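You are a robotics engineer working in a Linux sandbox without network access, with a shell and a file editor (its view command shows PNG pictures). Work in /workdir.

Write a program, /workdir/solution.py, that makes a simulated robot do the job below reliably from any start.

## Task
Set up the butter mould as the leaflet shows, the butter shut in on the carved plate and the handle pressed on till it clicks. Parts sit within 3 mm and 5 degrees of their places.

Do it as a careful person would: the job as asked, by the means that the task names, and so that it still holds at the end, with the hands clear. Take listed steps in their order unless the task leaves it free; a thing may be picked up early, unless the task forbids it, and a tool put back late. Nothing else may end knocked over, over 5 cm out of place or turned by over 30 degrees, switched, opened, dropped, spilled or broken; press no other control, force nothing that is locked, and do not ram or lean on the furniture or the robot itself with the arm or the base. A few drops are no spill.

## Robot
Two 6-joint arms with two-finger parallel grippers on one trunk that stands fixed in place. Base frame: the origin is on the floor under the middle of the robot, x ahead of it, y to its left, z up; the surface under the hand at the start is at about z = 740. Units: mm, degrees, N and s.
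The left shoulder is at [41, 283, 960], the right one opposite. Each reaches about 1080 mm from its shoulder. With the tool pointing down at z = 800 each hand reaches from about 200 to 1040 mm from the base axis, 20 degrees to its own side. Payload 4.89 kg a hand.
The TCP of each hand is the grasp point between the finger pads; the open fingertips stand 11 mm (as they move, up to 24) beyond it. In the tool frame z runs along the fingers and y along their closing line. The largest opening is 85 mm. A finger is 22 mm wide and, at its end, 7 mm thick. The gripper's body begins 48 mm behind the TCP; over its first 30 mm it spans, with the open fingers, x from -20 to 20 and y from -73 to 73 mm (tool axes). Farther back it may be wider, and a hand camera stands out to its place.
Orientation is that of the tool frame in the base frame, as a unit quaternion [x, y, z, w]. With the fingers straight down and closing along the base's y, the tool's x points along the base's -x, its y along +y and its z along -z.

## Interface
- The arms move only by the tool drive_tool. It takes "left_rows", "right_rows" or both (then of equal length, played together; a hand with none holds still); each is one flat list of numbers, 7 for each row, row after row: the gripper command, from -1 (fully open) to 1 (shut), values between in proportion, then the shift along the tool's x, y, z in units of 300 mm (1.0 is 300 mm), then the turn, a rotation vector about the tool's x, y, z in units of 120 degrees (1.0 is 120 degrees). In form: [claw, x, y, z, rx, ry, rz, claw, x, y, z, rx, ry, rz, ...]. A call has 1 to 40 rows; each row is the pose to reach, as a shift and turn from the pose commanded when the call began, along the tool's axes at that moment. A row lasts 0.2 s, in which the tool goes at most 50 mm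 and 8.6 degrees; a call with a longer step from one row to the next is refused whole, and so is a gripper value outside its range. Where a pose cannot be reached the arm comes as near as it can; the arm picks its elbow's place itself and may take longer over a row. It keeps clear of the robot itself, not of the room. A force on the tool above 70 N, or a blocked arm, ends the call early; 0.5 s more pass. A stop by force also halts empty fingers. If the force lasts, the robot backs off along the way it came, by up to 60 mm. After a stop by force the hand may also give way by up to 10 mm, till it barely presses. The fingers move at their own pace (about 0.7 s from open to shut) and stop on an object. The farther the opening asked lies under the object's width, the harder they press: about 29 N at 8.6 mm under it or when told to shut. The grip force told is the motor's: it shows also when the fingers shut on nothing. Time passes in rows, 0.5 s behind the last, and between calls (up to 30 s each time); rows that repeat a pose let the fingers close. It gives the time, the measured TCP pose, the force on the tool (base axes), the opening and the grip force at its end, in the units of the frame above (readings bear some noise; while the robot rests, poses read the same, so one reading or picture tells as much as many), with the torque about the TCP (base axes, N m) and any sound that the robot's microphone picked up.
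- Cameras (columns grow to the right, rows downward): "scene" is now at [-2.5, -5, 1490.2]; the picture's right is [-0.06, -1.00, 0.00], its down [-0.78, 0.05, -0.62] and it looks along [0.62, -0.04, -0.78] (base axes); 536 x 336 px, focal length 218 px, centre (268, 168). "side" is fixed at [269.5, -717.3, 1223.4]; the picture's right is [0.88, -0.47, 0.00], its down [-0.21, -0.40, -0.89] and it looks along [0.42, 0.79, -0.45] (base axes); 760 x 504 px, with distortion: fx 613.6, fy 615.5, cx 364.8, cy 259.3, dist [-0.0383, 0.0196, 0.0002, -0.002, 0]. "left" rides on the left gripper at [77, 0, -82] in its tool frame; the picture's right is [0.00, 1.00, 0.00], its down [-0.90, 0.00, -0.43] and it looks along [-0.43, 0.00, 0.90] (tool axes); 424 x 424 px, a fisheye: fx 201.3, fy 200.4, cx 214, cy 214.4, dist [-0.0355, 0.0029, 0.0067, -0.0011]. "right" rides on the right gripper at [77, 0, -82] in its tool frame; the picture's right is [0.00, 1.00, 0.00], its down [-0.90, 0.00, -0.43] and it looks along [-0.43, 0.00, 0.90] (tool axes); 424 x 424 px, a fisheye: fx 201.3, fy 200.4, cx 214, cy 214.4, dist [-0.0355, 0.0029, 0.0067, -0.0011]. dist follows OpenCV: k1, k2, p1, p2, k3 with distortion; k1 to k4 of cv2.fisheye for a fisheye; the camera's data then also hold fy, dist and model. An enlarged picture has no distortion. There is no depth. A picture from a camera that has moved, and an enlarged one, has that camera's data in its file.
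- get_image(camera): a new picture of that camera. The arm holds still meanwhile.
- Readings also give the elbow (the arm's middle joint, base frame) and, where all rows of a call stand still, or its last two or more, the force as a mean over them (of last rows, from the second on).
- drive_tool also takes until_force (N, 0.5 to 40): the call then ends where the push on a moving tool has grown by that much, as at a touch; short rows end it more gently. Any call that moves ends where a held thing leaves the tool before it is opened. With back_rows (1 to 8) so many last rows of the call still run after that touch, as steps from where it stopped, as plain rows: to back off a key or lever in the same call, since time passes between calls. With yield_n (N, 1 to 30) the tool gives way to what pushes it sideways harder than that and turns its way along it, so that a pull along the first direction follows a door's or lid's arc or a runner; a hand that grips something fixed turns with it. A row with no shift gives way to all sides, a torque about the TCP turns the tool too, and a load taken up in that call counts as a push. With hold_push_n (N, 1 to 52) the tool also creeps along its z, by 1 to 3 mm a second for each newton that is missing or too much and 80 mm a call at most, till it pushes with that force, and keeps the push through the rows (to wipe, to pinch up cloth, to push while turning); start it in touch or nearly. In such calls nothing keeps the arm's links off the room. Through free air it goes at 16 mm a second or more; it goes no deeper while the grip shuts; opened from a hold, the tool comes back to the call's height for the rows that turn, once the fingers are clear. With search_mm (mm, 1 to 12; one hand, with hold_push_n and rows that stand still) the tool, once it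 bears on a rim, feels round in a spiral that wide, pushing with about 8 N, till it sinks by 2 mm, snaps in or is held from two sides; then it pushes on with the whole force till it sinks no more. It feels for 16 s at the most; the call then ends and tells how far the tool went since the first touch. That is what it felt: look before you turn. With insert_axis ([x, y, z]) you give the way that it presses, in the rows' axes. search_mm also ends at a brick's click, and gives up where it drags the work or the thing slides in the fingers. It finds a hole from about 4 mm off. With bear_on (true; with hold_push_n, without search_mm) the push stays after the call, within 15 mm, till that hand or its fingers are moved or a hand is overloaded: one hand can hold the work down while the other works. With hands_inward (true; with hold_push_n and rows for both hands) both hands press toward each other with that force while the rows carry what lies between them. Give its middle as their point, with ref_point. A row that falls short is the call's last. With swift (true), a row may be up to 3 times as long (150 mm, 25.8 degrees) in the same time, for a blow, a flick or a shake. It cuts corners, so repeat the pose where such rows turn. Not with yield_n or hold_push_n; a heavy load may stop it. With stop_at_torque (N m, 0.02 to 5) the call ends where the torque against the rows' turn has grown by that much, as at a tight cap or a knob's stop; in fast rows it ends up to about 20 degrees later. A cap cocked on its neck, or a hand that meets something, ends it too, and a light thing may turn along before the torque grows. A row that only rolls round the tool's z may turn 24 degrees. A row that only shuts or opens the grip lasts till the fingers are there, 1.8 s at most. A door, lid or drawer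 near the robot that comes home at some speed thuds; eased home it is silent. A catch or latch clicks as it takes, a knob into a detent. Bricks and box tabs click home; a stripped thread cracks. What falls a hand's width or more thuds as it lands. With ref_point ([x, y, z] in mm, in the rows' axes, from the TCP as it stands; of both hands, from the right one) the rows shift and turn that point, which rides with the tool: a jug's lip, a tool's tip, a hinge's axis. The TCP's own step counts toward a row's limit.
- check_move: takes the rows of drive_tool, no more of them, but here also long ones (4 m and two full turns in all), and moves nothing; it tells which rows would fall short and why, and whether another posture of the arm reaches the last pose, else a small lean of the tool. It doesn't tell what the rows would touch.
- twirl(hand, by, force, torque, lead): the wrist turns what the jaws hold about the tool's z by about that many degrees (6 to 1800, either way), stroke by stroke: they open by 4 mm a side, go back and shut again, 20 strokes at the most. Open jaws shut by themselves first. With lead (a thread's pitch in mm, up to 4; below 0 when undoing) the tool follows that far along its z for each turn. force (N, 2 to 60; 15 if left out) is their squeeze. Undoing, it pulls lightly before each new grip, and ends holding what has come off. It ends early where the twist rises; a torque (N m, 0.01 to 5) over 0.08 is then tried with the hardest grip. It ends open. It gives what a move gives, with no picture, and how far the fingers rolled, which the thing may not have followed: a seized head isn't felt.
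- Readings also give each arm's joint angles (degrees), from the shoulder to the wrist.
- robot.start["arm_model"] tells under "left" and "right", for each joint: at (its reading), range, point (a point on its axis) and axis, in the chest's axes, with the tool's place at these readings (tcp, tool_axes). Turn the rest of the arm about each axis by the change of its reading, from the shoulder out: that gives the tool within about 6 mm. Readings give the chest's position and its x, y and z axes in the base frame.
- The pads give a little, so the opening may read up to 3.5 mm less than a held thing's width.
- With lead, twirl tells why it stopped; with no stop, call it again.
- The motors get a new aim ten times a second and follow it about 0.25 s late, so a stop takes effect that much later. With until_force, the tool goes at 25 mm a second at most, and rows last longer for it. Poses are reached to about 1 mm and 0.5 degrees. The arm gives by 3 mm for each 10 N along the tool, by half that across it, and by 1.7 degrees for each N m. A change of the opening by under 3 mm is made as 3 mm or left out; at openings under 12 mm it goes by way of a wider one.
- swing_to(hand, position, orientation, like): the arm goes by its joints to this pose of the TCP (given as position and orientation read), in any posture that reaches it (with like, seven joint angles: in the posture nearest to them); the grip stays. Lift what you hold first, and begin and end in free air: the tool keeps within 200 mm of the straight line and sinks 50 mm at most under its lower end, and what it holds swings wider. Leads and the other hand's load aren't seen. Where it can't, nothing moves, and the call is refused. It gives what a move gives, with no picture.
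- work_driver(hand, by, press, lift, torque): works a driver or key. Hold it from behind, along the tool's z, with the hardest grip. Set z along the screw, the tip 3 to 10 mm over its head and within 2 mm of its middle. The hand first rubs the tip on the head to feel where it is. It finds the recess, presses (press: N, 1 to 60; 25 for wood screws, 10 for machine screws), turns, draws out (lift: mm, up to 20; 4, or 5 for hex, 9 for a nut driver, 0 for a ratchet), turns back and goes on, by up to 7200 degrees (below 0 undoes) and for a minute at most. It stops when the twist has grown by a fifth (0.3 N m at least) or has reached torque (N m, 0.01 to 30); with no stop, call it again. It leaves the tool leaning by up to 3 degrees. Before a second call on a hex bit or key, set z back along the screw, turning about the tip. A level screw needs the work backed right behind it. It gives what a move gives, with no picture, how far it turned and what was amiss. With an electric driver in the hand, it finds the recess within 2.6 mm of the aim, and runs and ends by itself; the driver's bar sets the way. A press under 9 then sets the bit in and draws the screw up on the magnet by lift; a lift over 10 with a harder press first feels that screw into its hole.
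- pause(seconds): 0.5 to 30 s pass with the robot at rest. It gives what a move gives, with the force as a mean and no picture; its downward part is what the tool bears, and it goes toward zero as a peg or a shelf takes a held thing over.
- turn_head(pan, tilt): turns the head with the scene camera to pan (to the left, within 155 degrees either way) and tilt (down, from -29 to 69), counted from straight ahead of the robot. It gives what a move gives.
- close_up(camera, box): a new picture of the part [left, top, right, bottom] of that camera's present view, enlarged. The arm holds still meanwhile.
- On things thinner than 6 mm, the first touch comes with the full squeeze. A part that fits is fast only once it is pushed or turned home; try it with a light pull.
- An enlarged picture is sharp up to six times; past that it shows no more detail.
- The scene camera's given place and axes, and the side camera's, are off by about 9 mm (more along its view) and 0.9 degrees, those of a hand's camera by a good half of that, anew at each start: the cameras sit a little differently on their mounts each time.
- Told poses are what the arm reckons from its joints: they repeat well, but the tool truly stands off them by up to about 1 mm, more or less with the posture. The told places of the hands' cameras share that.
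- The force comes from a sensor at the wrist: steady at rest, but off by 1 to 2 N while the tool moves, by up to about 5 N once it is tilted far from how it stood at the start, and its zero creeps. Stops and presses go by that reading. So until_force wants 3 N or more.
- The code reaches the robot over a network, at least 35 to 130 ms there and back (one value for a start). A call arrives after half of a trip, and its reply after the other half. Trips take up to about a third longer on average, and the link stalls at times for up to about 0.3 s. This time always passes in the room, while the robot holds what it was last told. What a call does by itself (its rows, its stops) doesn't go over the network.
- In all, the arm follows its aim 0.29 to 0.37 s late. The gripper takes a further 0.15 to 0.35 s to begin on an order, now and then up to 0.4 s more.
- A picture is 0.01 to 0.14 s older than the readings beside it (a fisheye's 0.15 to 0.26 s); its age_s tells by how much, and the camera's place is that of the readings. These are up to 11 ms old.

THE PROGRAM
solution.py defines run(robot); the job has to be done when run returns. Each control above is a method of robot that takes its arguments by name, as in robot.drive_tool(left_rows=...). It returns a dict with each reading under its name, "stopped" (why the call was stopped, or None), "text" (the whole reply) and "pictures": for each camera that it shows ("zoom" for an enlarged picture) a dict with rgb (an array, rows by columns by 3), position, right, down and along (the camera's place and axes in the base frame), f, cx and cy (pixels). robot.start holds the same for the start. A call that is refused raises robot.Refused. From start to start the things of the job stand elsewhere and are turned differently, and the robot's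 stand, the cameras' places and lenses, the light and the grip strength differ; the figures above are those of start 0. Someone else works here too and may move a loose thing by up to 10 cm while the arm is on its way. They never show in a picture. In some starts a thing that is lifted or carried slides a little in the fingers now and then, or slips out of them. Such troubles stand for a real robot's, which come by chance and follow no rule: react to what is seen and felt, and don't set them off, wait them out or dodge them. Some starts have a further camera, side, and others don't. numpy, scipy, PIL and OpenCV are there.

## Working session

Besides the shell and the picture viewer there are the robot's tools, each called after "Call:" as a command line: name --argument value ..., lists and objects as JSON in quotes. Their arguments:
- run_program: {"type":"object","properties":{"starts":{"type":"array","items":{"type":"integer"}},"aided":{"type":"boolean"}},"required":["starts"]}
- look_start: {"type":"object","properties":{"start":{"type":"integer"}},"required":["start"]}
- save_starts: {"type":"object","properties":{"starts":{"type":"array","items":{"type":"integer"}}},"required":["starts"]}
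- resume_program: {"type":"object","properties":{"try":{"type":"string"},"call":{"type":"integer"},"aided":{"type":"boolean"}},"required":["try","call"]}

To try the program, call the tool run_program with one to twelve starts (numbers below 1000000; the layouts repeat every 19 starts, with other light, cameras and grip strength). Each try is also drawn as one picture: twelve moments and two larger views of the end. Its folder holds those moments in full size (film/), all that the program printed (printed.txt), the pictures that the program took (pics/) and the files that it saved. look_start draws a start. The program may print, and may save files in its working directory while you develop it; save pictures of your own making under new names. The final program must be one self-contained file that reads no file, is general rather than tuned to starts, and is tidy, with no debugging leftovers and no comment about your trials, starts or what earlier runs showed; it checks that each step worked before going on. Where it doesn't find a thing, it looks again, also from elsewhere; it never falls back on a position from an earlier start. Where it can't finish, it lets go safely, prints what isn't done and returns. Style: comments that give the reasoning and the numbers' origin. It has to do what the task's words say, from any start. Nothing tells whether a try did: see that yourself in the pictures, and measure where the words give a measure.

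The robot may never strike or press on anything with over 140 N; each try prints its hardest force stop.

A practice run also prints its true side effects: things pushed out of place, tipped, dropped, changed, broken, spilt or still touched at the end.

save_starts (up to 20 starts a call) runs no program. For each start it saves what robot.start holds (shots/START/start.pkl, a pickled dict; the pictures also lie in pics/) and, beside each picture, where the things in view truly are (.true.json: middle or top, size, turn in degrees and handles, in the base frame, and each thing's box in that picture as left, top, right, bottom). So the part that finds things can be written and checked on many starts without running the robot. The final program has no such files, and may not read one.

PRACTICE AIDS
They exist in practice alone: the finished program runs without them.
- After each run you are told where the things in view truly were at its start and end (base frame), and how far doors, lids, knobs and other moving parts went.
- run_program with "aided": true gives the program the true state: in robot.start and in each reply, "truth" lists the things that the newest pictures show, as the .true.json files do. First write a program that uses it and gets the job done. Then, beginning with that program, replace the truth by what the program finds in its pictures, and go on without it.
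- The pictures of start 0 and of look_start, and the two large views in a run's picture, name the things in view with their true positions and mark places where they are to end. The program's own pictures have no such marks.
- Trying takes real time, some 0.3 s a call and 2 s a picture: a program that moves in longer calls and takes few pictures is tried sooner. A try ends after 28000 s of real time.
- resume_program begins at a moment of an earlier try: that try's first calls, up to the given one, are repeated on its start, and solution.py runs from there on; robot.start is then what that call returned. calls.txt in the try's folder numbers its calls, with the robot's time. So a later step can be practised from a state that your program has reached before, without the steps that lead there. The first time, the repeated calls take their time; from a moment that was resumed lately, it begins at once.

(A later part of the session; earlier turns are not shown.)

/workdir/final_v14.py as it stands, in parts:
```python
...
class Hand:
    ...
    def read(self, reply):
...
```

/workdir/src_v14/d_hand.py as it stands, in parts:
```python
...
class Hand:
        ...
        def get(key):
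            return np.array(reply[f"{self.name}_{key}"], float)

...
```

View /workdir/v/a3118.png

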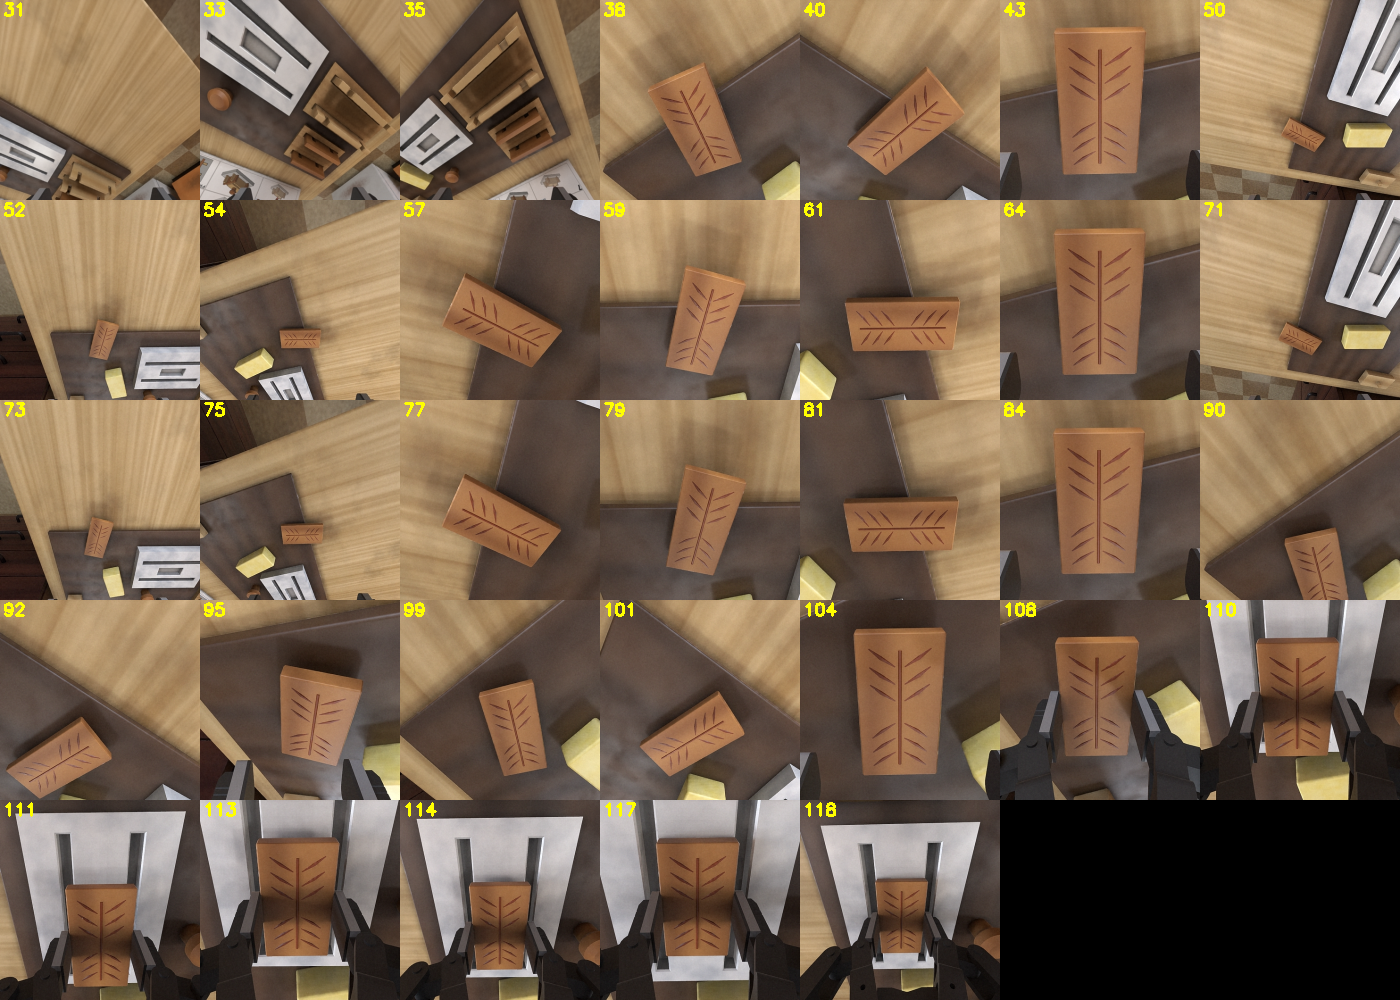

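View /workdir/v/a3115.png

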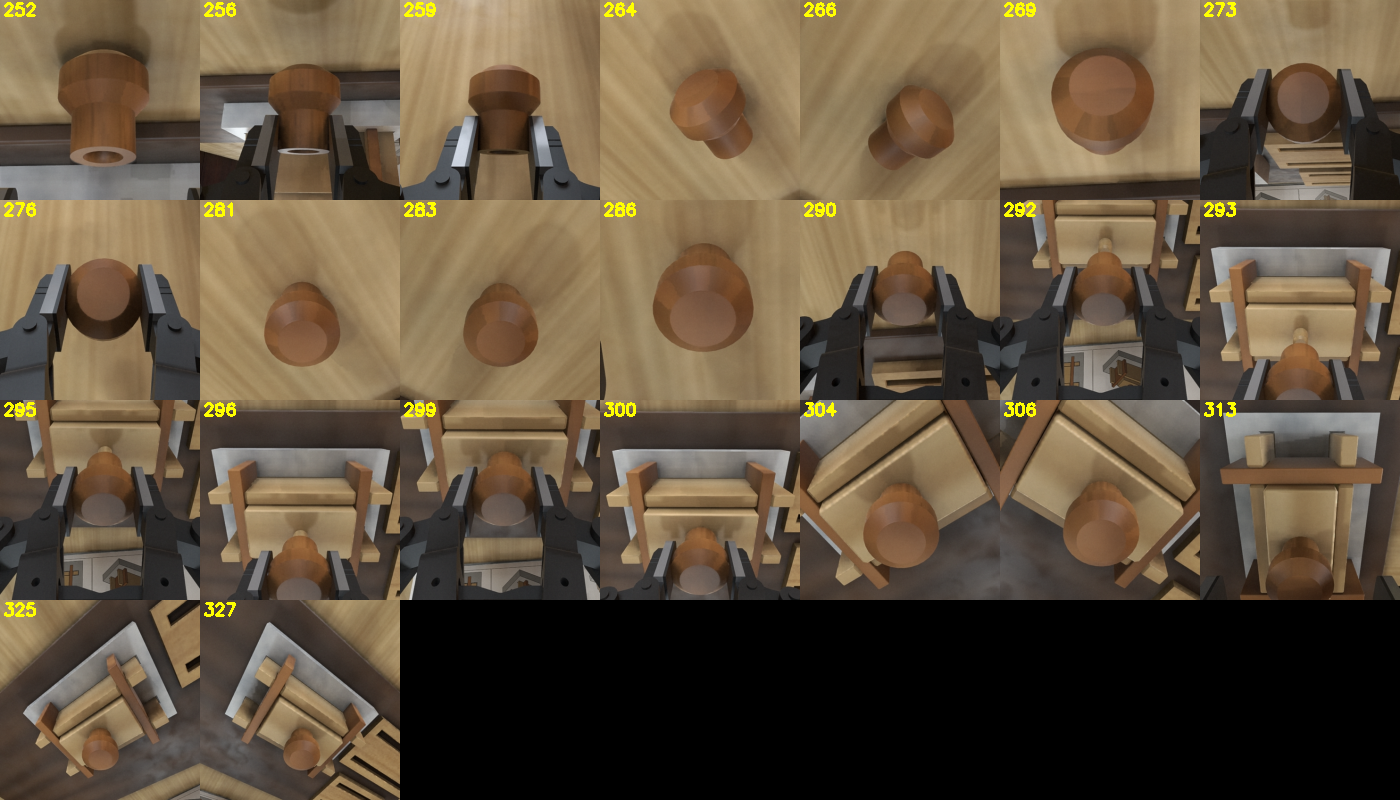

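```bash
cd /workdir && sed -n 40,108p runs/073_start3118/calls.txt | tr '\n' ';'; echo; cat build.py; cat devrun.py; grep -n "def pick" -A75 src/g_work.py | head -200
```

```text
40 96.2 s close_up;41 99.8 s check_move;42 102.7 s drive_tool;43 102.8 s close_up;44 106.3 s drive_tool;45 107.8 s drive_tool;46 109.3 s drive_tool;47 110.7 s drive_tool;48 112.3 s drive_tool;49 115.7 s drive_tool;50 115.8 s close_up;51 119.6 s drive_tool;52 119.7 s close_up;53 123.4 s drive_tool;54 123.5 s close_up;55 135.5 s drive_tool;56 137.1 s drive_tool;57 137.2 s close_up;58 141.0 s drive_tool;59 141.1 s close_up;60 144.9 s drive_tool;61 145.0 s close_up;62 147.4 s check_move;63 151.6 s drive_tool;64 151.7 s close_up;65 155.1 s drive_tool;66 156.8 s drive_tool;67 158.3 s drive_tool;68 159.6 s drive_tool;69 161.2 s drive_tool;70 164.6 s drive_tool;71 164.6 s close_up;72 168.4 s drive_tool;73 168.5 s close_up;74 172.3 s drive_tool;75 172.4 s close_up;76 183.8 s drive_tool;77 183.9 s close_up;78 187.7 s drive_tool;79 187.7 s close_up;80 191.5 s drive_tool;81 191.6 s close_up;82 195.4 s check_move;83 199.6 s drive_tool;84 199.6 s close_up;85 203.1 s drive_tool;86 204.7 s drive_tool;87 206.2 s drive_tool;88 207.7 s drive_tool;89 210.1 s drive_tool;90 210.2 s close_up;91 213.8 s drive_tool;92 213.9 s close_up;93 223.0 s check_move;94 226.6 s drive_tool;95 226.6 s close_up;96 228.1 s drive_tool;97 229.6 s drive_tool;98 232.0 s drive_tool;99 232.1 s close_up;100 235.7 s drive_tool;101 235.7 s close_up;102 240.4 s check_move;103 243.6 s drive_tool;104 243.7 s close_up;105 247.1 s drive_tool;106 248.6 s drive_tool;107 250.6 s drive_tool;108 250.7 s close_up;
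import sys,glob
extra=sys.argv[1:]
s=''.join(open(f).read() for f in sorted(glob.glob('/workdir/src/*.py')))
if extra: s+="\nimport sys; sys.path.insert(0,'/workdir')\n"+''.join(open(f).read() for f in extra)
open('/workdir/solution.py','w').write(s)
def eul(T): return np.r_[T[:3,3],Rotation.from_matrix(T[:3,:3]).as_euler('xyz',degrees=True)]
def fmt(T): return 'None' if T is None else '['+' '.join('%.1f'%v for v in eul(T))+']'
np.set_printoptions(precision=2,suppress=True,linewidth=200)
import time, traceback
_view=Hand.view
def view(self,*a,**k):
    v=_view(self,*a,**k); self.robot.marks.append(dict(tag=self.robot.tag,call=len(self.robot.log),camera=v.camera,tool=v.hand[0][1],gap=self.gap,white=self.white,name=self.name,held=self.held,
        parts=[None if p.T is None else p.T.copy() for p in JOB[0].parts],slab=JOB[0].slab)); return v
Hand.view=view
JOB=[]; LAST={}
def _log(job,*a):
    r=job.robot
    with open('log.txt','a') as f: print('%3d %5.0f'%(len(r.log),r.clock),*a,file=f)
def _wrap(name,after=None):
    f=getattr(Job,name)
    def g(self,*a,**k):
        old=self.robot.tag; self.robot.tag=old+'/'+name; t=time.process_time(); LAST.clear() if name in('inspect','sight_load','sight_slab') else 0
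        try:
            out=f(self,*a,**k)
            if after: _log(self,name,after(self,out,*a),'cpu %.0f'%(time.process_time()-t))
            return out
        except Trouble as e:
            _log(self,name,'TROUBLE',e,_last()); NT[0]+=1
            if NT[0]>LIMIT: raise Enough()
            raise
        finally: self.robot.tag=old
    setattr(Job,name,g)
def _spy(name):
    f=globals()[name]
    def g(*a,**k):
        out=f(*a,**k); LAST[name[:3]]=round(float(out),2); return out
    globals()[name]=g
_spy('support'); _spy('colour_match')
_cm=colour_match
def colour_match(views,kind,T,others=()):
    LAST['_']=(views,kind,T,others); return _cm(views,kind,T,others)
def _last():
    d=dict(LAST)
    if '_' in d:
        views,kind,T,o=d.pop('_'); P=apply(T,kind.shape.core); c=[]
        for v in views:
            Q=P[v.shows(P,o)]
            if len(Q): c+=list(np.log(sample(blur(v.rgb.astype(np.float32),1),v.pixels(Q)[None])[0]/v.white+.01))
        if c:
            c=np.array(c); d['rgb']=' '.join('%.2f'%x for x in np.percentile(np.c_[c[:,0]-c[:,1],c[:,2]-c[:,1],c[:,1]],[15,85],axis=0).T.ravel())
    return d
class Enough(Exception): pass
NT=[0]; LIMIT=5
def _rel(j,p): 
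    if p.T is None: return 'None'
    e=inv(j.slab@p.seat)@p.T
    return 'seat'+fmt(e) if np.linalg.norm(e[:2,3])<25 else fmt(p.T)
_wrap('calibrate',lambda j,o,h:f'{h.name} {o} {fmt(inv(h.told_mount)@h.mount)} slab {fmt(j.slab)} white {h.white}')
def _stock(j,o):
    j.robot.marks.append(dict(tag='state',slab=j.slab,fixed=[j.fixed[BOARD],j.fixed[LEAFLET]]))
    return f'board {fmt(inv(j.slab)@j.fixed[BOARD])} leaflet {fmt(inv(j.slab)@j.fixed[LEAFLET])} '+' '.join(p.kind.name+fmt(p.T) for p in j.parts if p.kind not in(LONG_SIDE,SHORT_END))
_wrap('take_stock',_stock)
_wrap('inspect',lambda j,o,p,*a:f'{p.kind.name} {o} {_rel(j,p)} {_last()}')
_wrap('find'); _wrap('search',lambda j,o,p,*a:p.kind.name+' '.join(fmt(T) for T in o[:3])); _wrap('follow_slab',lambda j,o:fmt(j.slab))
_wrap('shove',lambda j,o,p:fmt(p.T))
_wrap('plan',lambda j,t,p:t and f'{t.hand.name} seat={t.to_seat} up={t.up} roll={t.roll} w={t.width} open={t.opening} lean={angle(t.pick[:3,2],-Z):.0f} yaw={yaw_of(t.pick):.0f} held={fmt(t.held)}')
_wrap('pick_up',lambda j,o,p,t:f'gap {t.hand.gap} {t.hand.squeeze} N')
_wrap('sight_load',lambda j,o,h,*a:f'held {fmt(h.held)} {_rel(j,h.load)} {_last()} F {h.reply[h.name+"_force"][2]} sq {h.squeeze}')
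_wrap('sight_slab',lambda j,o,h,*a:f'{fmt(inv(h.slab)@j.slab)} {_last()}' )
_wrap('insert',lambda *a:''); _wrap('set_down',lambda *a:''); _wrap('recover',lambda *a:''); _wrap('press',lambda j,*a:j.clicked)
_wrap('astray',lambda j,o:[p.kind.name for p in o]+[_rel(j,p) for p in j.parts if p.done])
_wrap('square_up',lambda j,o:f'{j.busy.name}')
_wrap('centre_butter',lambda j,o:f'{j.busy.name} slab {fmt(j.slab)}')
_init=Job.__init__
def init(self,robot): JOB[:]=[self]; _init(self,robot)
Job.__init__=init
_run=run
def run(robot):
    import harness
    robot=harness.Rec(robot); robot.tag=''
    try: (globals().get('job') or _run)(robot)
    except Enough: print('ENOUGH')
    except Exception: print(traceback.format_exc())
    robot.save()
60:    def pick_up(self, part, transfer):
61-        hand, kind, others = transfer.hand, part.kind, self.things(part)
62-        hand.asked, part.T = transfer.opening, transfer.pick @ transfer.held
63-        part.missed += (transfer.pick,)
64-        self.travel(hand, backed(transfer.pick, APPROACH))
65-        # The last look is by the hand that grips, and shows whether the part has been moved meanwhile.
66-        views = [hand.view(kind.shape.around(part.T, 10))]
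67-        T = fit(views, kind.shape, part.T, others, (2, 2, 1, 1, 1, 0.01 if kind.round else 1.5), 4, np.eye(3))
68-        if certainty(views, kind, T, others) < 0.85:
69-            raise Trouble(f"the {kind.name} is no longer where it was")
70-        part.T, part.home, pick = T, T, T @ inv(transfer.held)
71-        if hand.feel(backed(pick, APPROACH - 8), pick, newtons=8, step=5):
72-            if apart(hand.pose, pick)[0] > 3:
73-                raise Trouble(f"the fingers met something on their way to the {kind.name}")
74-            hand.go(backed(hand.aim, 3), rest=False)
75-        hand.width = transfer.width
76-        if kind.soft:
77-            hand.grip_softly(transfer.span)
78-        else:
79-            hand.grip(max(0, transfer.width - 10))       # the squeeze is at its full from 8.6 mm under the width
80-        if not hand.holds() or hand.gap > transfer.span + 3:
81-            raise Trouble(f"the fingers did not close on the {kind.name} as they should")
82-        hand.load, hand.held, part.missed = part, transfer.held, ()
83-        hand.go(moved(hand.aim, LIFT * Z), step=12)
84-        self.sight_load(hand, transfer.roll)
85-
86-    def sight_load(self, hand, roll=0):
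87-        """Finds how the part sits in the fingers. Between the pads it can only slide and turn in their plane,
88-        unless they met it askew by this roll, which their squeeze may have undone."""
89-        part, kind = hand.load, hand.load.kind
90-        shape, others = kind.shape, self.things(part)
91-        if kind.soft and abs(hand.gap - 45) < 4:
92-            shape = butter(hand.gap)         # it is as narrow as the fingers squeeze it
93-        views = [hand.view(shape.around(hand.pose @ hand.held, 15))]
94-        tool, (place, R) = hand.pose, (hand.held[:3, 3], hand.held[:3, :3])
95-        starts = (tool @ pose(R=turn(Y, pitch)) @ pose(place, turn(X, share * roll) @ R)
96-                  for pitch in (0, -4, 4, -8, 8, -13, 13, -19, 19) for share in ((0, 0.5, 1) if roll else (0,)))
97-        slid = sorted((slide(views, shape, T, others, tool[:3, [0, 2]].T, 14) for T in starts), key=lambda s: -s[0])
98-        freedom = (5, 0.7, 5, 1, 6, 1) if abs(R[1]).max() > 0.997 and not roll else (5, 3, 5, 8, 6, 3)
99-        fits = [fit(views, shape, T, others, freedom, 3, tool[:3, :3])
100-                for T in (tool @ hand.held, *(T for _, T in slid[:5]))]
101-        # A slide is the exception, a turn all the more, so they have to show in edges and colour.
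102-        T = max(fits, key=lambda T: evidence(views, shape, T, others)[1] + 60 * colour_match(views, kind, T, others)
103-                - np.dot((0.3, 1), apart(T, tool @ hand.held)))
104-        if support(views, shape, T, others) < 0.45:
105-            raise Trouble(f"the {kind.name} is not in the fingers as it was")
106-        part.T, hand.held = T, inv(tool) @ T
107-
108-    # ---- setting down
109-
110-    def carry(self, hand, to_seat, up):
111-        """Takes the load to over its seat or a free spot, and gives the pose that it is to have there."""
112-        part, kind, planner = hand.load, hand.load.kind, self.planner(hand.load)
113-        goals = planner.goals(hand, to_seat, up, hand.held, hand.gap, hand.aim, SLACK)
114-        if not to_seat:
115-            # Best is a pose from which the next step can be taken, and no use the one that it came from.
116-            goals = [T for T in itertools.islice(goals, 24) if not kind.alike(T, part.home, 30, 20)]
117-            goals = itertools.chain((T for T in goals if planner.leads_on(T, self.hands, False)), goals)
118-        for goal in goals:
119-            above = moved(goal @ inv(hand.held), (to_seat * kind.entry + HOVER) * Z)
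120-            if to_seat or hand.can_follow(above):
121-                self.travel(hand, above)
122-                return goal
123-        raise Trouble(f"the {kind.name} can't be set down as it is held")
124-
125-    def set_down(self, hand, up):
126-        """Sets the load on a free spot, with this side up."""
127-        part, goal = hand.load, self.carry(hand, False, up)
128-        with suppress(Trouble):
129-            self.sight_load(hand)
130-        place = goal @ inv(hand.held)
131-        fall = self.planner(part).fall(place, hand.gap, 3 * SLACK) or 0
132-        # Butter would be dented by a push that the wrist can feel, so it goes by sight alone.
133-        hand.feel(moved(place, (fall + (0.5 if part.kind.soft else -3)) * Z), newtons=4)
134-        part.T = goal
135-        hand.let_go()
```

```bash
cd /workdir && cat > solution.py <<'E'
def run(robot):
    s = robot.start
    print(s.get("stopped"))
    print(s["text"][:900])
    for k in ("left", "right"):
        print(k, s[k + "_position"], s[k + "_force"], s[k + "_finger_gap"], s[k + "_finger_force"])
E
```

```text
(no output)
```

Call:
resume_program --try "073_start3118" --call 45

```text
start 3118: the program ran to its end; ended at 108 s after 0 calls; force stops 0; side effects: mould plate is still touched; picture: runs/074_start3118/film.png
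truly, at the start (base frame, mm): carved plate middle [696.0, -134.0, 761.0], turned 168.0 degrees; long mould side middle [745.0, 250.0, 786.0], turned -90.0 degrees; short mould end middle [870.0, 250.0, 780.0], turned -90.0 degrees; long mould side middle [805.0, 250.0, 786.0], turned -90.0 degrees; short mould end middle [930.0, 250.0, 780.0], turned -90.0 degrees; cold butter pat middle [834.0, -92.0, 769.0], turned 14.0 degrees; mould presser middle [951.0, -215.0, 771.0], turned 180.0 degrees; presser handle middle [895.0, 13.0, 773.0], turned -144.0 degrees
truly, at the end (base frame, mm): carved plate middle [696.0, -134.0, 761.0], turned 168.0 degrees; long mould side middle [745.0, 250.0, 786.0], turned -90.0 degrees; short mould end middle [870.0, 250.0, 780.0], turned -90.0 degrees; long mould side middle [805.0, 250.0, 786.0], turned -90.0 degrees; short mould end middle [930.0, 250.0, 780.0], turned -90.0 degrees; cold butter pat middle [834.0, -92.0, 769.0], turned 14.0 degrees; mould presser middle [951.0, -215.0, 771.0], turned 180.0 degrees; presser handle middle [895.0, 13.0, 773.0], turned -144.0 degrees; grooved marble slab middle [785.0, 50.0, 765.0], turned -90.0 degrees; butter board middle [835.0, 50.0, 752.0], turned -90.0 degrees
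None
clock: 107.8
left_position: [450.0, 400.3, 1099.7]
left_orientation: [0.002, 1.0, -0.002, 0.002]
left_force: [0.5, -0.2, 0.2]
left_mean force: [0.53, -0.32, 0.16]
left_torque: [0.05, 0.08, 0.01]
left_finger_gap: 85.1
left_finger_force: 0.1
left_joint angles: [-17.4, -17.1, 0.0, 110.7, 93.6, 89.7, -17.6]
left_elbow: [-56.8, 375.8, 1366.1]
right_position: [695.5, -134.7, 784.4]
right_orientation: [0.109, 0.994, 0.004, 0.001]
right_force: [-0.5, 0.4, 0.4]
right_mean force: [-0.36, 0.29, 0.15]
right_torque: [-0.04, -0.06, 0.03]
right_finger_gap: 46.4
right_finger_force: 36.3
right_joint angles: [13.0, 41.6, 0.0, 88.3, 130.1, 89.6, 25.4]
right_elbow: [333.1, -349.9, 1278.1]
right joints allow a turn about the tool's z of: [150.0, -200.0]
chest position: [-0.2, 0.1, 960.1]
chest axes: [[1.0, 0.0, 0.0], [0.0, 1.0, 0.0], [0.0, 0.0, 1.0]]
head pan, tilt: [2.6, 43.7]
left [450.0, 400.3, 1099.7] [0.5, -0.2, 0.2] 85.1 0.1
right [695.5, -134.7, 784.4] [-0.5, 0.4, 0.4] 46.4 36.3
```

Call:
resume_program --try "073_start3118" --call 46

```text
start 3118: the program ran to its end; ended at 110 s after 0 calls; force stops 0; side effects: mould plate is still touched; picture: runs/075_start3118/film.png
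truly, at the start (base frame, mm): carved plate middle [696.0, -134.0, 761.0], turned 168.0 degrees; long mould side middle [745.0, 250.0, 786.0], turned -90.0 degrees; short mould end middle [870.0, 250.0, 780.0], turned -90.0 degrees; long mould side middle [805.0, 250.0, 786.0], turned -90.0 degrees; short mould end middle [930.0, 250.0, 780.0], turned -90.0 degrees; cold butter pat middle [834.0, -92.0, 769.0], turned 14.0 degrees; mould presser middle [951.0, -215.0, 771.0], turned 180.0 degrees; presser handle middle [895.0, 13.0, 773.0], turned -144.0 degrees
truly, at the end (base frame, mm): carved plate middle [696.0, -134.0, 791.0], turned 168.0 degrees; long mould side middle [745.0, 250.0, 786.0], turned -90.0 degrees; short mould end middle [870.0, 250.0, 780.0], turned -90.0 degrees; long mould side middle [805.0, 250.0, 786.0], turned -90.0 degrees; short mould end middle [930.0, 250.0, 780.0], turned -90.0 degrees; cold butter pat middle [834.0, -92.0, 769.0], turned 14.0 degrees; mould presser middle [951.0, -215.0, 771.0], turned 180.0 degrees; presser handle middle [895.0, 13.0, 773.0], turned -144.0 degrees; grooved marble slab middle [785.0, 50.0, 765.0], turned -90.0 degrees; butter board middle [835.0, 50.0, 752.0], turned -90.0 degrees
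None
clock: 109.8
left_position: [450.0, 400.3, 1099.7]
left_orientation: [0.002, 1.0, -0.002, 0.002]
left_force: [0.7, -0.4, 0.3]
left_mean force: [0.55, -0.29, 0.18]
left_torque: [0.06, 0.1, 0.01]
left_finger_gap: 85.1
left_finger_force: 0.1
left_joint angles: [-17.4, -17.1, 0.0, 110.7, 93.6, 89.7, -17.6]
left_elbow: [-56.8, 375.8, 1366.1]
right_position: [695.9, -134.8, 814.5]
right_orientation: [0.109, 0.994, 0.005, 0.0]
right_force: [0.0, 0.4, -0.4]
right_mean force: [-0.31, 0.19, -0.4]
right_torque: [-0.06, 0.01, 0.01]
right_finger_gap: 46.4
right_finger_force: 36.3
right_joint angles: [12.9, 39.1, 0.0, 87.4, 126.7, 89.6, 25.4]
right_elbow: [320.1, -352.9, 1290.1]
right joints allow a turn about the tool's z of: [150.0, -200.0]
chest position: [-0.2, 0.1, 960.1]
chest axes: [[1.0, 0.0, 0.0], [0.0, 1.0, 0.0], [0.0, 0.0, 1.0]]
head pan, tilt: [2.6, 43.7]
left [450.0, 400.3, 1099.7] [0.7, -0.4, 0.3] 85.1 0.1
right [695.9, -134.8, 814.5] [0.0, 0.4, -0.4] 46.4 36.3
```

Call:
resume_program --try "073_start3118" --call 66

```text
start 3118: the program ran to its end; ended at 157 s after 0 calls; force stops 0; side effects: mould plate is still touched; picture: runs/076_start3118/film.png
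truly, at the start (base frame, mm): carved plate middle [696.0, -134.0, 761.0], turned 168.0 degrees; long mould side middle [745.0, 250.0, 786.0], turned -90.0 degrees; short mould end middle [870.0, 250.0, 780.0], turned -90.0 degrees; long mould side middle [805.0, 250.0, 786.0], turned -90.0 degrees; short mould end middle [930.0, 250.0, 780.0], turned -90.0 degrees; cold butter pat middle [834.0, -92.0, 769.0], turned 14.0 degrees; mould presser middle [951.0, -215.0, 771.0], turned 180.0 degrees; presser handle middle [895.0, 13.0, 773.0], turned -144.0 degrees
truly, at the end (base frame, mm): carved plate middle [698.0, -129.0, 761.0], turned 165.0 degrees; long mould side middle [745.0, 250.0, 786.0], turned -90.0 degrees; short mould end middle [870.0, 250.0, 780.0], turned -90.0 degrees; long mould side middle [805.0, 250.0, 786.0], turned -90.0 degrees; short mould end middle [930.0, 250.0, 780.0], turned -90.0 degrees; cold butter pat middle [834.0, -92.0, 769.0], turned 14.0 degrees; mould presser middle [951.0, -215.0, 771.0], turned 180.0 degrees; presser handle middle [895.0, 13.0, 773.0], turned -144.0 degrees; grooved marble slab middle [785.0, 50.0, 765.0], turned -90.0 degrees; butter board middle [835.0, 50.0, 752.0], turned -90.0 degrees
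None
clock: 157.2
left_position: [450.0, 400.3, 1099.7]
left_orientation: [0.002, 1.0, -0.002, 0.002]
left_force: [-0.4, 0.3, 0.7]
left_mean force: [-0.37, 0.16, 0.73]
left_torque: [-0.03, -0.05, 0.03]
left_finger_gap: 85.1
left_finger_force: 0.1
left_joint angles: [-17.4, -17.1, 0.0, 110.7, 93.6, 89.7, -17.6]
left_elbow: [-56.8, 375.8, 1366.1]
right_position: [699.5, -130.0, 784.3]
right_orientation: [0.131, 0.991, -0.001, -0.002]
right_force: [-0.5, 0.8, 0.5]
right_mean force: [-0.45, 0.61, 0.47]
right_torque: [-0.08, -0.05, 0.03]
right_finger_gap: 46.4
right_finger_force: 36.1
right_joint angles: [13.4, 42.4, 0.0, 86.7, 128.8, 90.1, 28.6]
right_elbow: [337.1, -346.9, 1274.1]
right joints allow a turn about the tool's z of: [140.0, -200.0]
chest position: [-0.2, 0.1, 960.1]
chest axes: [[1.0, 0.0, 0.0], [0.0, 1.0, 0.0], [0.0, 0.0, 1.0]]
head pan, tilt: [2.6, 43.7]
left [450.0, 400.3, 1099.7] [-0.4, 0.3, 0.7] 85.1 0.1
right [699.5, -130.0, 784.3] [-0.5, 0.8, 0.5] 46.4 36.1
```

Call:
resume_program --try "073_start3118" --call 85

```text
start 3118: the program ran to its end; ended at 204 s after 0 calls; force stops 0; side effects: none; picture: runs/077_start3118/film.png
truly, at the start (base frame, mm): carved plate middle [696.0, -134.0, 761.0], turned 168.0 degrees; long mould side middle [745.0, 250.0, 786.0], turned -90.0 degrees; short mould end middle [870.0, 250.0, 780.0], turned -90.0 degrees; long mould side middle [805.0, 250.0, 786.0], turned -90.0 degrees; short mould end middle [930.0, 250.0, 780.0], turned -90.0 degrees; cold butter pat middle [834.0, -92.0, 769.0], turned 14.0 degrees; mould presser middle [951.0, -215.0, 771.0], turned 180.0 degrees; presser handle middle [895.0, 13.0, 773.0], turned -144.0 degrees
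truly, at the end (base frame, mm): carved plate middle [752.0, -144.0, 761.0], turned 162.0 degrees; long mould side middle [745.0, 250.0, 786.0], turned -90.0 degrees; short mould end middle [870.0, 250.0, 780.0], turned -90.0 degrees; long mould side middle [805.0, 250.0, 786.0], turned -90.0 degrees; short mould end middle [930.0, 250.0, 780.0], turned -90.0 degrees; cold butter pat middle [834.0, -92.0, 769.0], turned 14.0 degrees; mould presser middle [951.0, -215.0, 771.0], turned 180.0 degrees; presser handle middle [895.0, 13.0, 773.0], turned -144.0 degrees; grooved marble slab middle [785.0, 50.0, 765.0], turned -90.0 degrees; butter board middle [835.0, 50.0, 752.0], turned -90.0 degrees
None
clock: 204.4
left_position: [450.0, 400.3, 1099.7]
left_orientation: [0.002, 1.0, -0.002, 0.002]
left_force: [-0.5, 0.2, 0.2]
left_torque: [-0.02, -0.07, 0.02]
left_finger_gap: 85.1
left_finger_force: 0.1
left_joint angles: [-17.4, -17.1, 0.0, 110.7, 93.6, 89.7, -17.6]
left_elbow: [-57.0, 375.9, 1365.8]
right_position: [696.7, -136.1, 784.0]
right_orientation: [0.127, 0.992, -0.001, 0.0]
right_force: [0.4, 0.5, 0.9]
right_torque: [-0.08, 0.09, 0.02]
right_finger_gap: 70.4
right_finger_force: 0.0
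right_joint angles: [13.0, 41.8, 0.0, 88.0, 129.7, 90.1, 27.6]
right_elbow: [334.0, -349.0, 1277.0]
right joints allow a turn about the tool's z of: [140.0, -200.0]
chest position: [-0.2, 0.1, 960.1]
chest axes: [[1.0, 0.0, 0.0], [0.0, 1.0, 0.0], [0.0, 0.0, 1.0]]
head pan, tilt: [2.6, 43.7]
left [450.0, 400.3, 1099.7] [-0.5, 0.2, 0.2] 85.1 0.1
right [696.7, -136.1, 784.0] [0.4, 0.5, 0.9] 70.4 0.0
```

Call:
resume_program --try "073_start3118" --call 86

```text
start 3118: the program ran to its end; ended at 206 s after 0 calls; force stops 0; side effects: none; picture: runs/078_start3118/film.png
truly, at the start (base frame, mm): carved plate middle [696.0, -134.0, 761.0], turned 168.0 degrees; long mould side middle [745.0, 250.0, 786.0], turned -90.0 degrees; short mould end middle [870.0, 250.0, 780.0], turned -90.0 degrees; long mould side middle [805.0, 250.0, 786.0], turned -90.0 degrees; short mould end middle [930.0, 250.0, 780.0], turned -90.0 degrees; cold butter pat middle [834.0, -92.0, 769.0], turned 14.0 degrees; mould presser middle [951.0, -215.0, 771.0], turned 180.0 degrees; presser handle middle [895.0, 13.0, 773.0], turned -144.0 degrees
truly, at the end (base frame, mm): carved plate middle [752.0, -145.0, 761.0], turned 162.0 degrees; long mould side middle [745.0, 250.0, 786.0], turned -90.0 degrees; short mould end middle [870.0, 250.0, 780.0], turned -90.0 degrees; long mould side middle [805.0, 250.0, 786.0], turned -90.0 degrees; short mould end middle [930.0, 250.0, 780.0], turned -90.0 degrees; cold butter pat middle [834.0, -92.0, 769.0], turned 14.0 degrees; mould presser middle [951.0, -215.0, 771.0], turned 180.0 degrees; presser handle middle [895.0, 13.0, 773.0], turned -144.0 degrees; grooved marble slab middle [785.0, 50.0,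 765.0], turned -90.0 degrees; butter board middle [835.0, 50.0, 752.0], turned -90.0 degrees
None
clock: 205.9
left_position: [450.0, 400.3, 1099.7]
left_orientation: [0.002, 1.0, -0.003, 0.002]
left_force: [-0.4, -0.1, 0.4]
left_mean force: [-0.37, 0.0, 0.24]
left_torque: [0.03, -0.05, 0.02]
left_finger_gap: 85.1
left_finger_force: 0.1
left_joint angles: [-17.4, -17.1, 0.0, 110.7, 93.6, 89.7, -17.6]
left_elbow: [-56.8, 375.8, 1366.1]
right_position: [696.5, -136.1, 783.9]
right_orientation: [0.127, 0.992, -0.001, 0.0]
right_force: [0.5, 0.1, 0.4]
right_mean force: [0.25, 0.37, 0.51]
right_torque: [-0.02, 0.11, 0.02]
right_finger_gap: 36.5
right_finger_force: 0.1
right_joint angles: [13.0, 41.8, 0.0, 88.0, 129.7, 90.1, 27.6]
right_elbow: [334.1, -348.9, 1277.1]
right joints allow a turn about the tool's z of: [140.0, -200.0]
chest position: [-0.2, 0.1, 960.1]
chest axes: [[1.0, 0.0, 0.0], [0.0, 1.0, 0.0], [0.0, 0.0, 1.0]]
head pan, tilt: [2.6, 43.7]
left [450.0, 400.3, 1099.7] [-0.4, -0.1, 0.4] 85.1 0.1
right [696.5, -136.1, 783.9] [0.5, 0.1, 0.4] 36.5 0.1
```

```bash
cd /workdir && cp final_v14.py solution.py && cmp solution.py final_v14.py && echo restored
```

```text
restored
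```

```bash
cd /workdir && cmp solution.py final_v14.py && python3 -c "import ast;ast.parse(open('solution.py').read());print('parses')" && grep -n "^import\|^from" solution.py; echo ---; grep -n -i "open(\|imwrite\|truth\|harness\|pickle\|trial\|earlier run\|practice\|debug\|TODO" solution.py; echo ---; grep -n "print(" solution.py; echo ---; sed -n 1,30p solution.py; tail -25 solution.py
```

```text
parses
9:import copy
10:import itertools
11:from contextlib import suppress
12:from dataclasses import dataclass
13:from functools import cache, cached_property
15:import cv2
16:import numpy as np
17:from scipy.spatial import ConvexHull, cKDTree
18:from scipy.spatial.transform import Rotation
---
---
1586:        print(f"The {part.kind.name} was not found.")
1806:                print(f"Looking again, as {trouble}.")
1899:        print(f"Not done: {'; '.join(undone)}." if undone else "The mould is set up and the handle has clicked.")
1907:        print(f"Stopping, as {trouble}.")
---
"""Sets up the butter mould as its leaflet shows: the carved plate, two long sides, two short ends, the butter,
the presser, and the handle, which is pressed on till it clicks.

Every thing has an edge model, which is fitted to pictures of the hands' cameras. The slab comes first, and also
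serves to find how these cameras sit on their mounts. Each part is then looked at, taken, seen in the fingers,
lowered by sight and touch, and looked at again in its seat. One that has been moved or has slipped out is
sought anew, and turned over or pushed free if need be. Units are mm, degrees and N."""

import copy
import itertools
from contextlib import suppress
from dataclasses import dataclass
from functools import cache, cached_property

import cv2
import numpy as np
from scipy.spatial import ConvexHull, cKDTree
from scipy.spatial.transform import Rotation

# ---------------------------------------------------------------- poses (4 x 4, mm)

X, Y, Z = np.eye(3)
DOWN = np.diag([-1.0, 1.0, -1.0])        # fingers down, closing along y, camera toward the robot
inv = np.linalg.inv


def turn(axis, degrees):
    return Rotation.from_rotvec(np.radians(degrees) * np.asarray(axis, float)).as_matrix()


        self.square_up()
        self.centre_butter()
        for part in self.astray():
            part.done = False

    def finish(self):
        """Leaves the hands empty and clear, and tells what is not done."""
        if self.busy:
            if self.busy.load:
                self.recover()
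            with suppress(Trouble):
                self.park(self.busy)
        undone = [f"the {part.kind.name} is not in its seat" for part in self.parts if not part.done]
        undone += [] if self.clicked else ["the handle is not pressed on"]
        print(f"Not done: {'; '.join(undone)}." if undone else "The mould is set up and the handle has clicked.")


def run(robot):
    job = Job(robot)
    try:
        job.work()
    except (Trouble, robot.Refused) as trouble:
        print(f"Stopping, as {trouble}.")
    finally:
        job.finish()
```

Call:
run_program --starts '[3125]'

```text
start 3125: the program ran to its end; ended at 545 s after 291 calls; force stops 0; side effects: none; picture: runs/079_start3125/film.png
truly, at the start (base frame, mm): carved plate middle [511.0, -63.0, 755.0], turned 45.0 degrees; long mould side middle [595.0, 250.0, 786.0], turned -90.0 degrees; short mould end middle [720.0, 250.0, 780.0], turned -90.0 degrees; long mould side middle [655.0, 250.0, 786.0], turned -90.0 degrees; short mould end middle [780.0, 250.0, 780.0], turned -90.0 degrees; cold butter pat middle [568.0, -169.0, 769.0], turned -173.0 degrees; mould presser middle [764.0, -218.0, 771.0], turned 68.0 degrees; presser handle middle [611.0, -89.0, 773.0], turned -31.0 degrees; grooved marble slab middle [635.0, 50.0, 765.0], turned -90.0 degrees; butter board middle [685.0, 50.0, 752.0], turned -90.0 degrees
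truly, at the end (base frame, mm): carved plate middle [635.0, 50.0, 779.0], turned 90.0 degrees; long mould side middle [606.0, 49.0, 800.0], turned -90.0 degrees; short mould end middle [636.0, -1.0, 806.0], turned 0.0 degrees; long mould side middle [664.0, 49.0, 800.0], turned -90.0 degrees; short mould end middle [636.0, 100.0, 806.0], turned 0.0 degrees; cold butter pat middle [637.0, 50.0, 805.0], turned -90.0 degrees; mould presser middle [636.0, 50.0, 841.0], turned 90.0 degrees; presser handle middle [636.0, 50.0, 865.0], turned -11.0 degrees
truly, parts that move: linen top drawer slides from 0 (shut) to 230 (open) mm: 0 at the start, 0 to 0 on the way, 0 at the end
The mould is set up and the handle has clicked.
```

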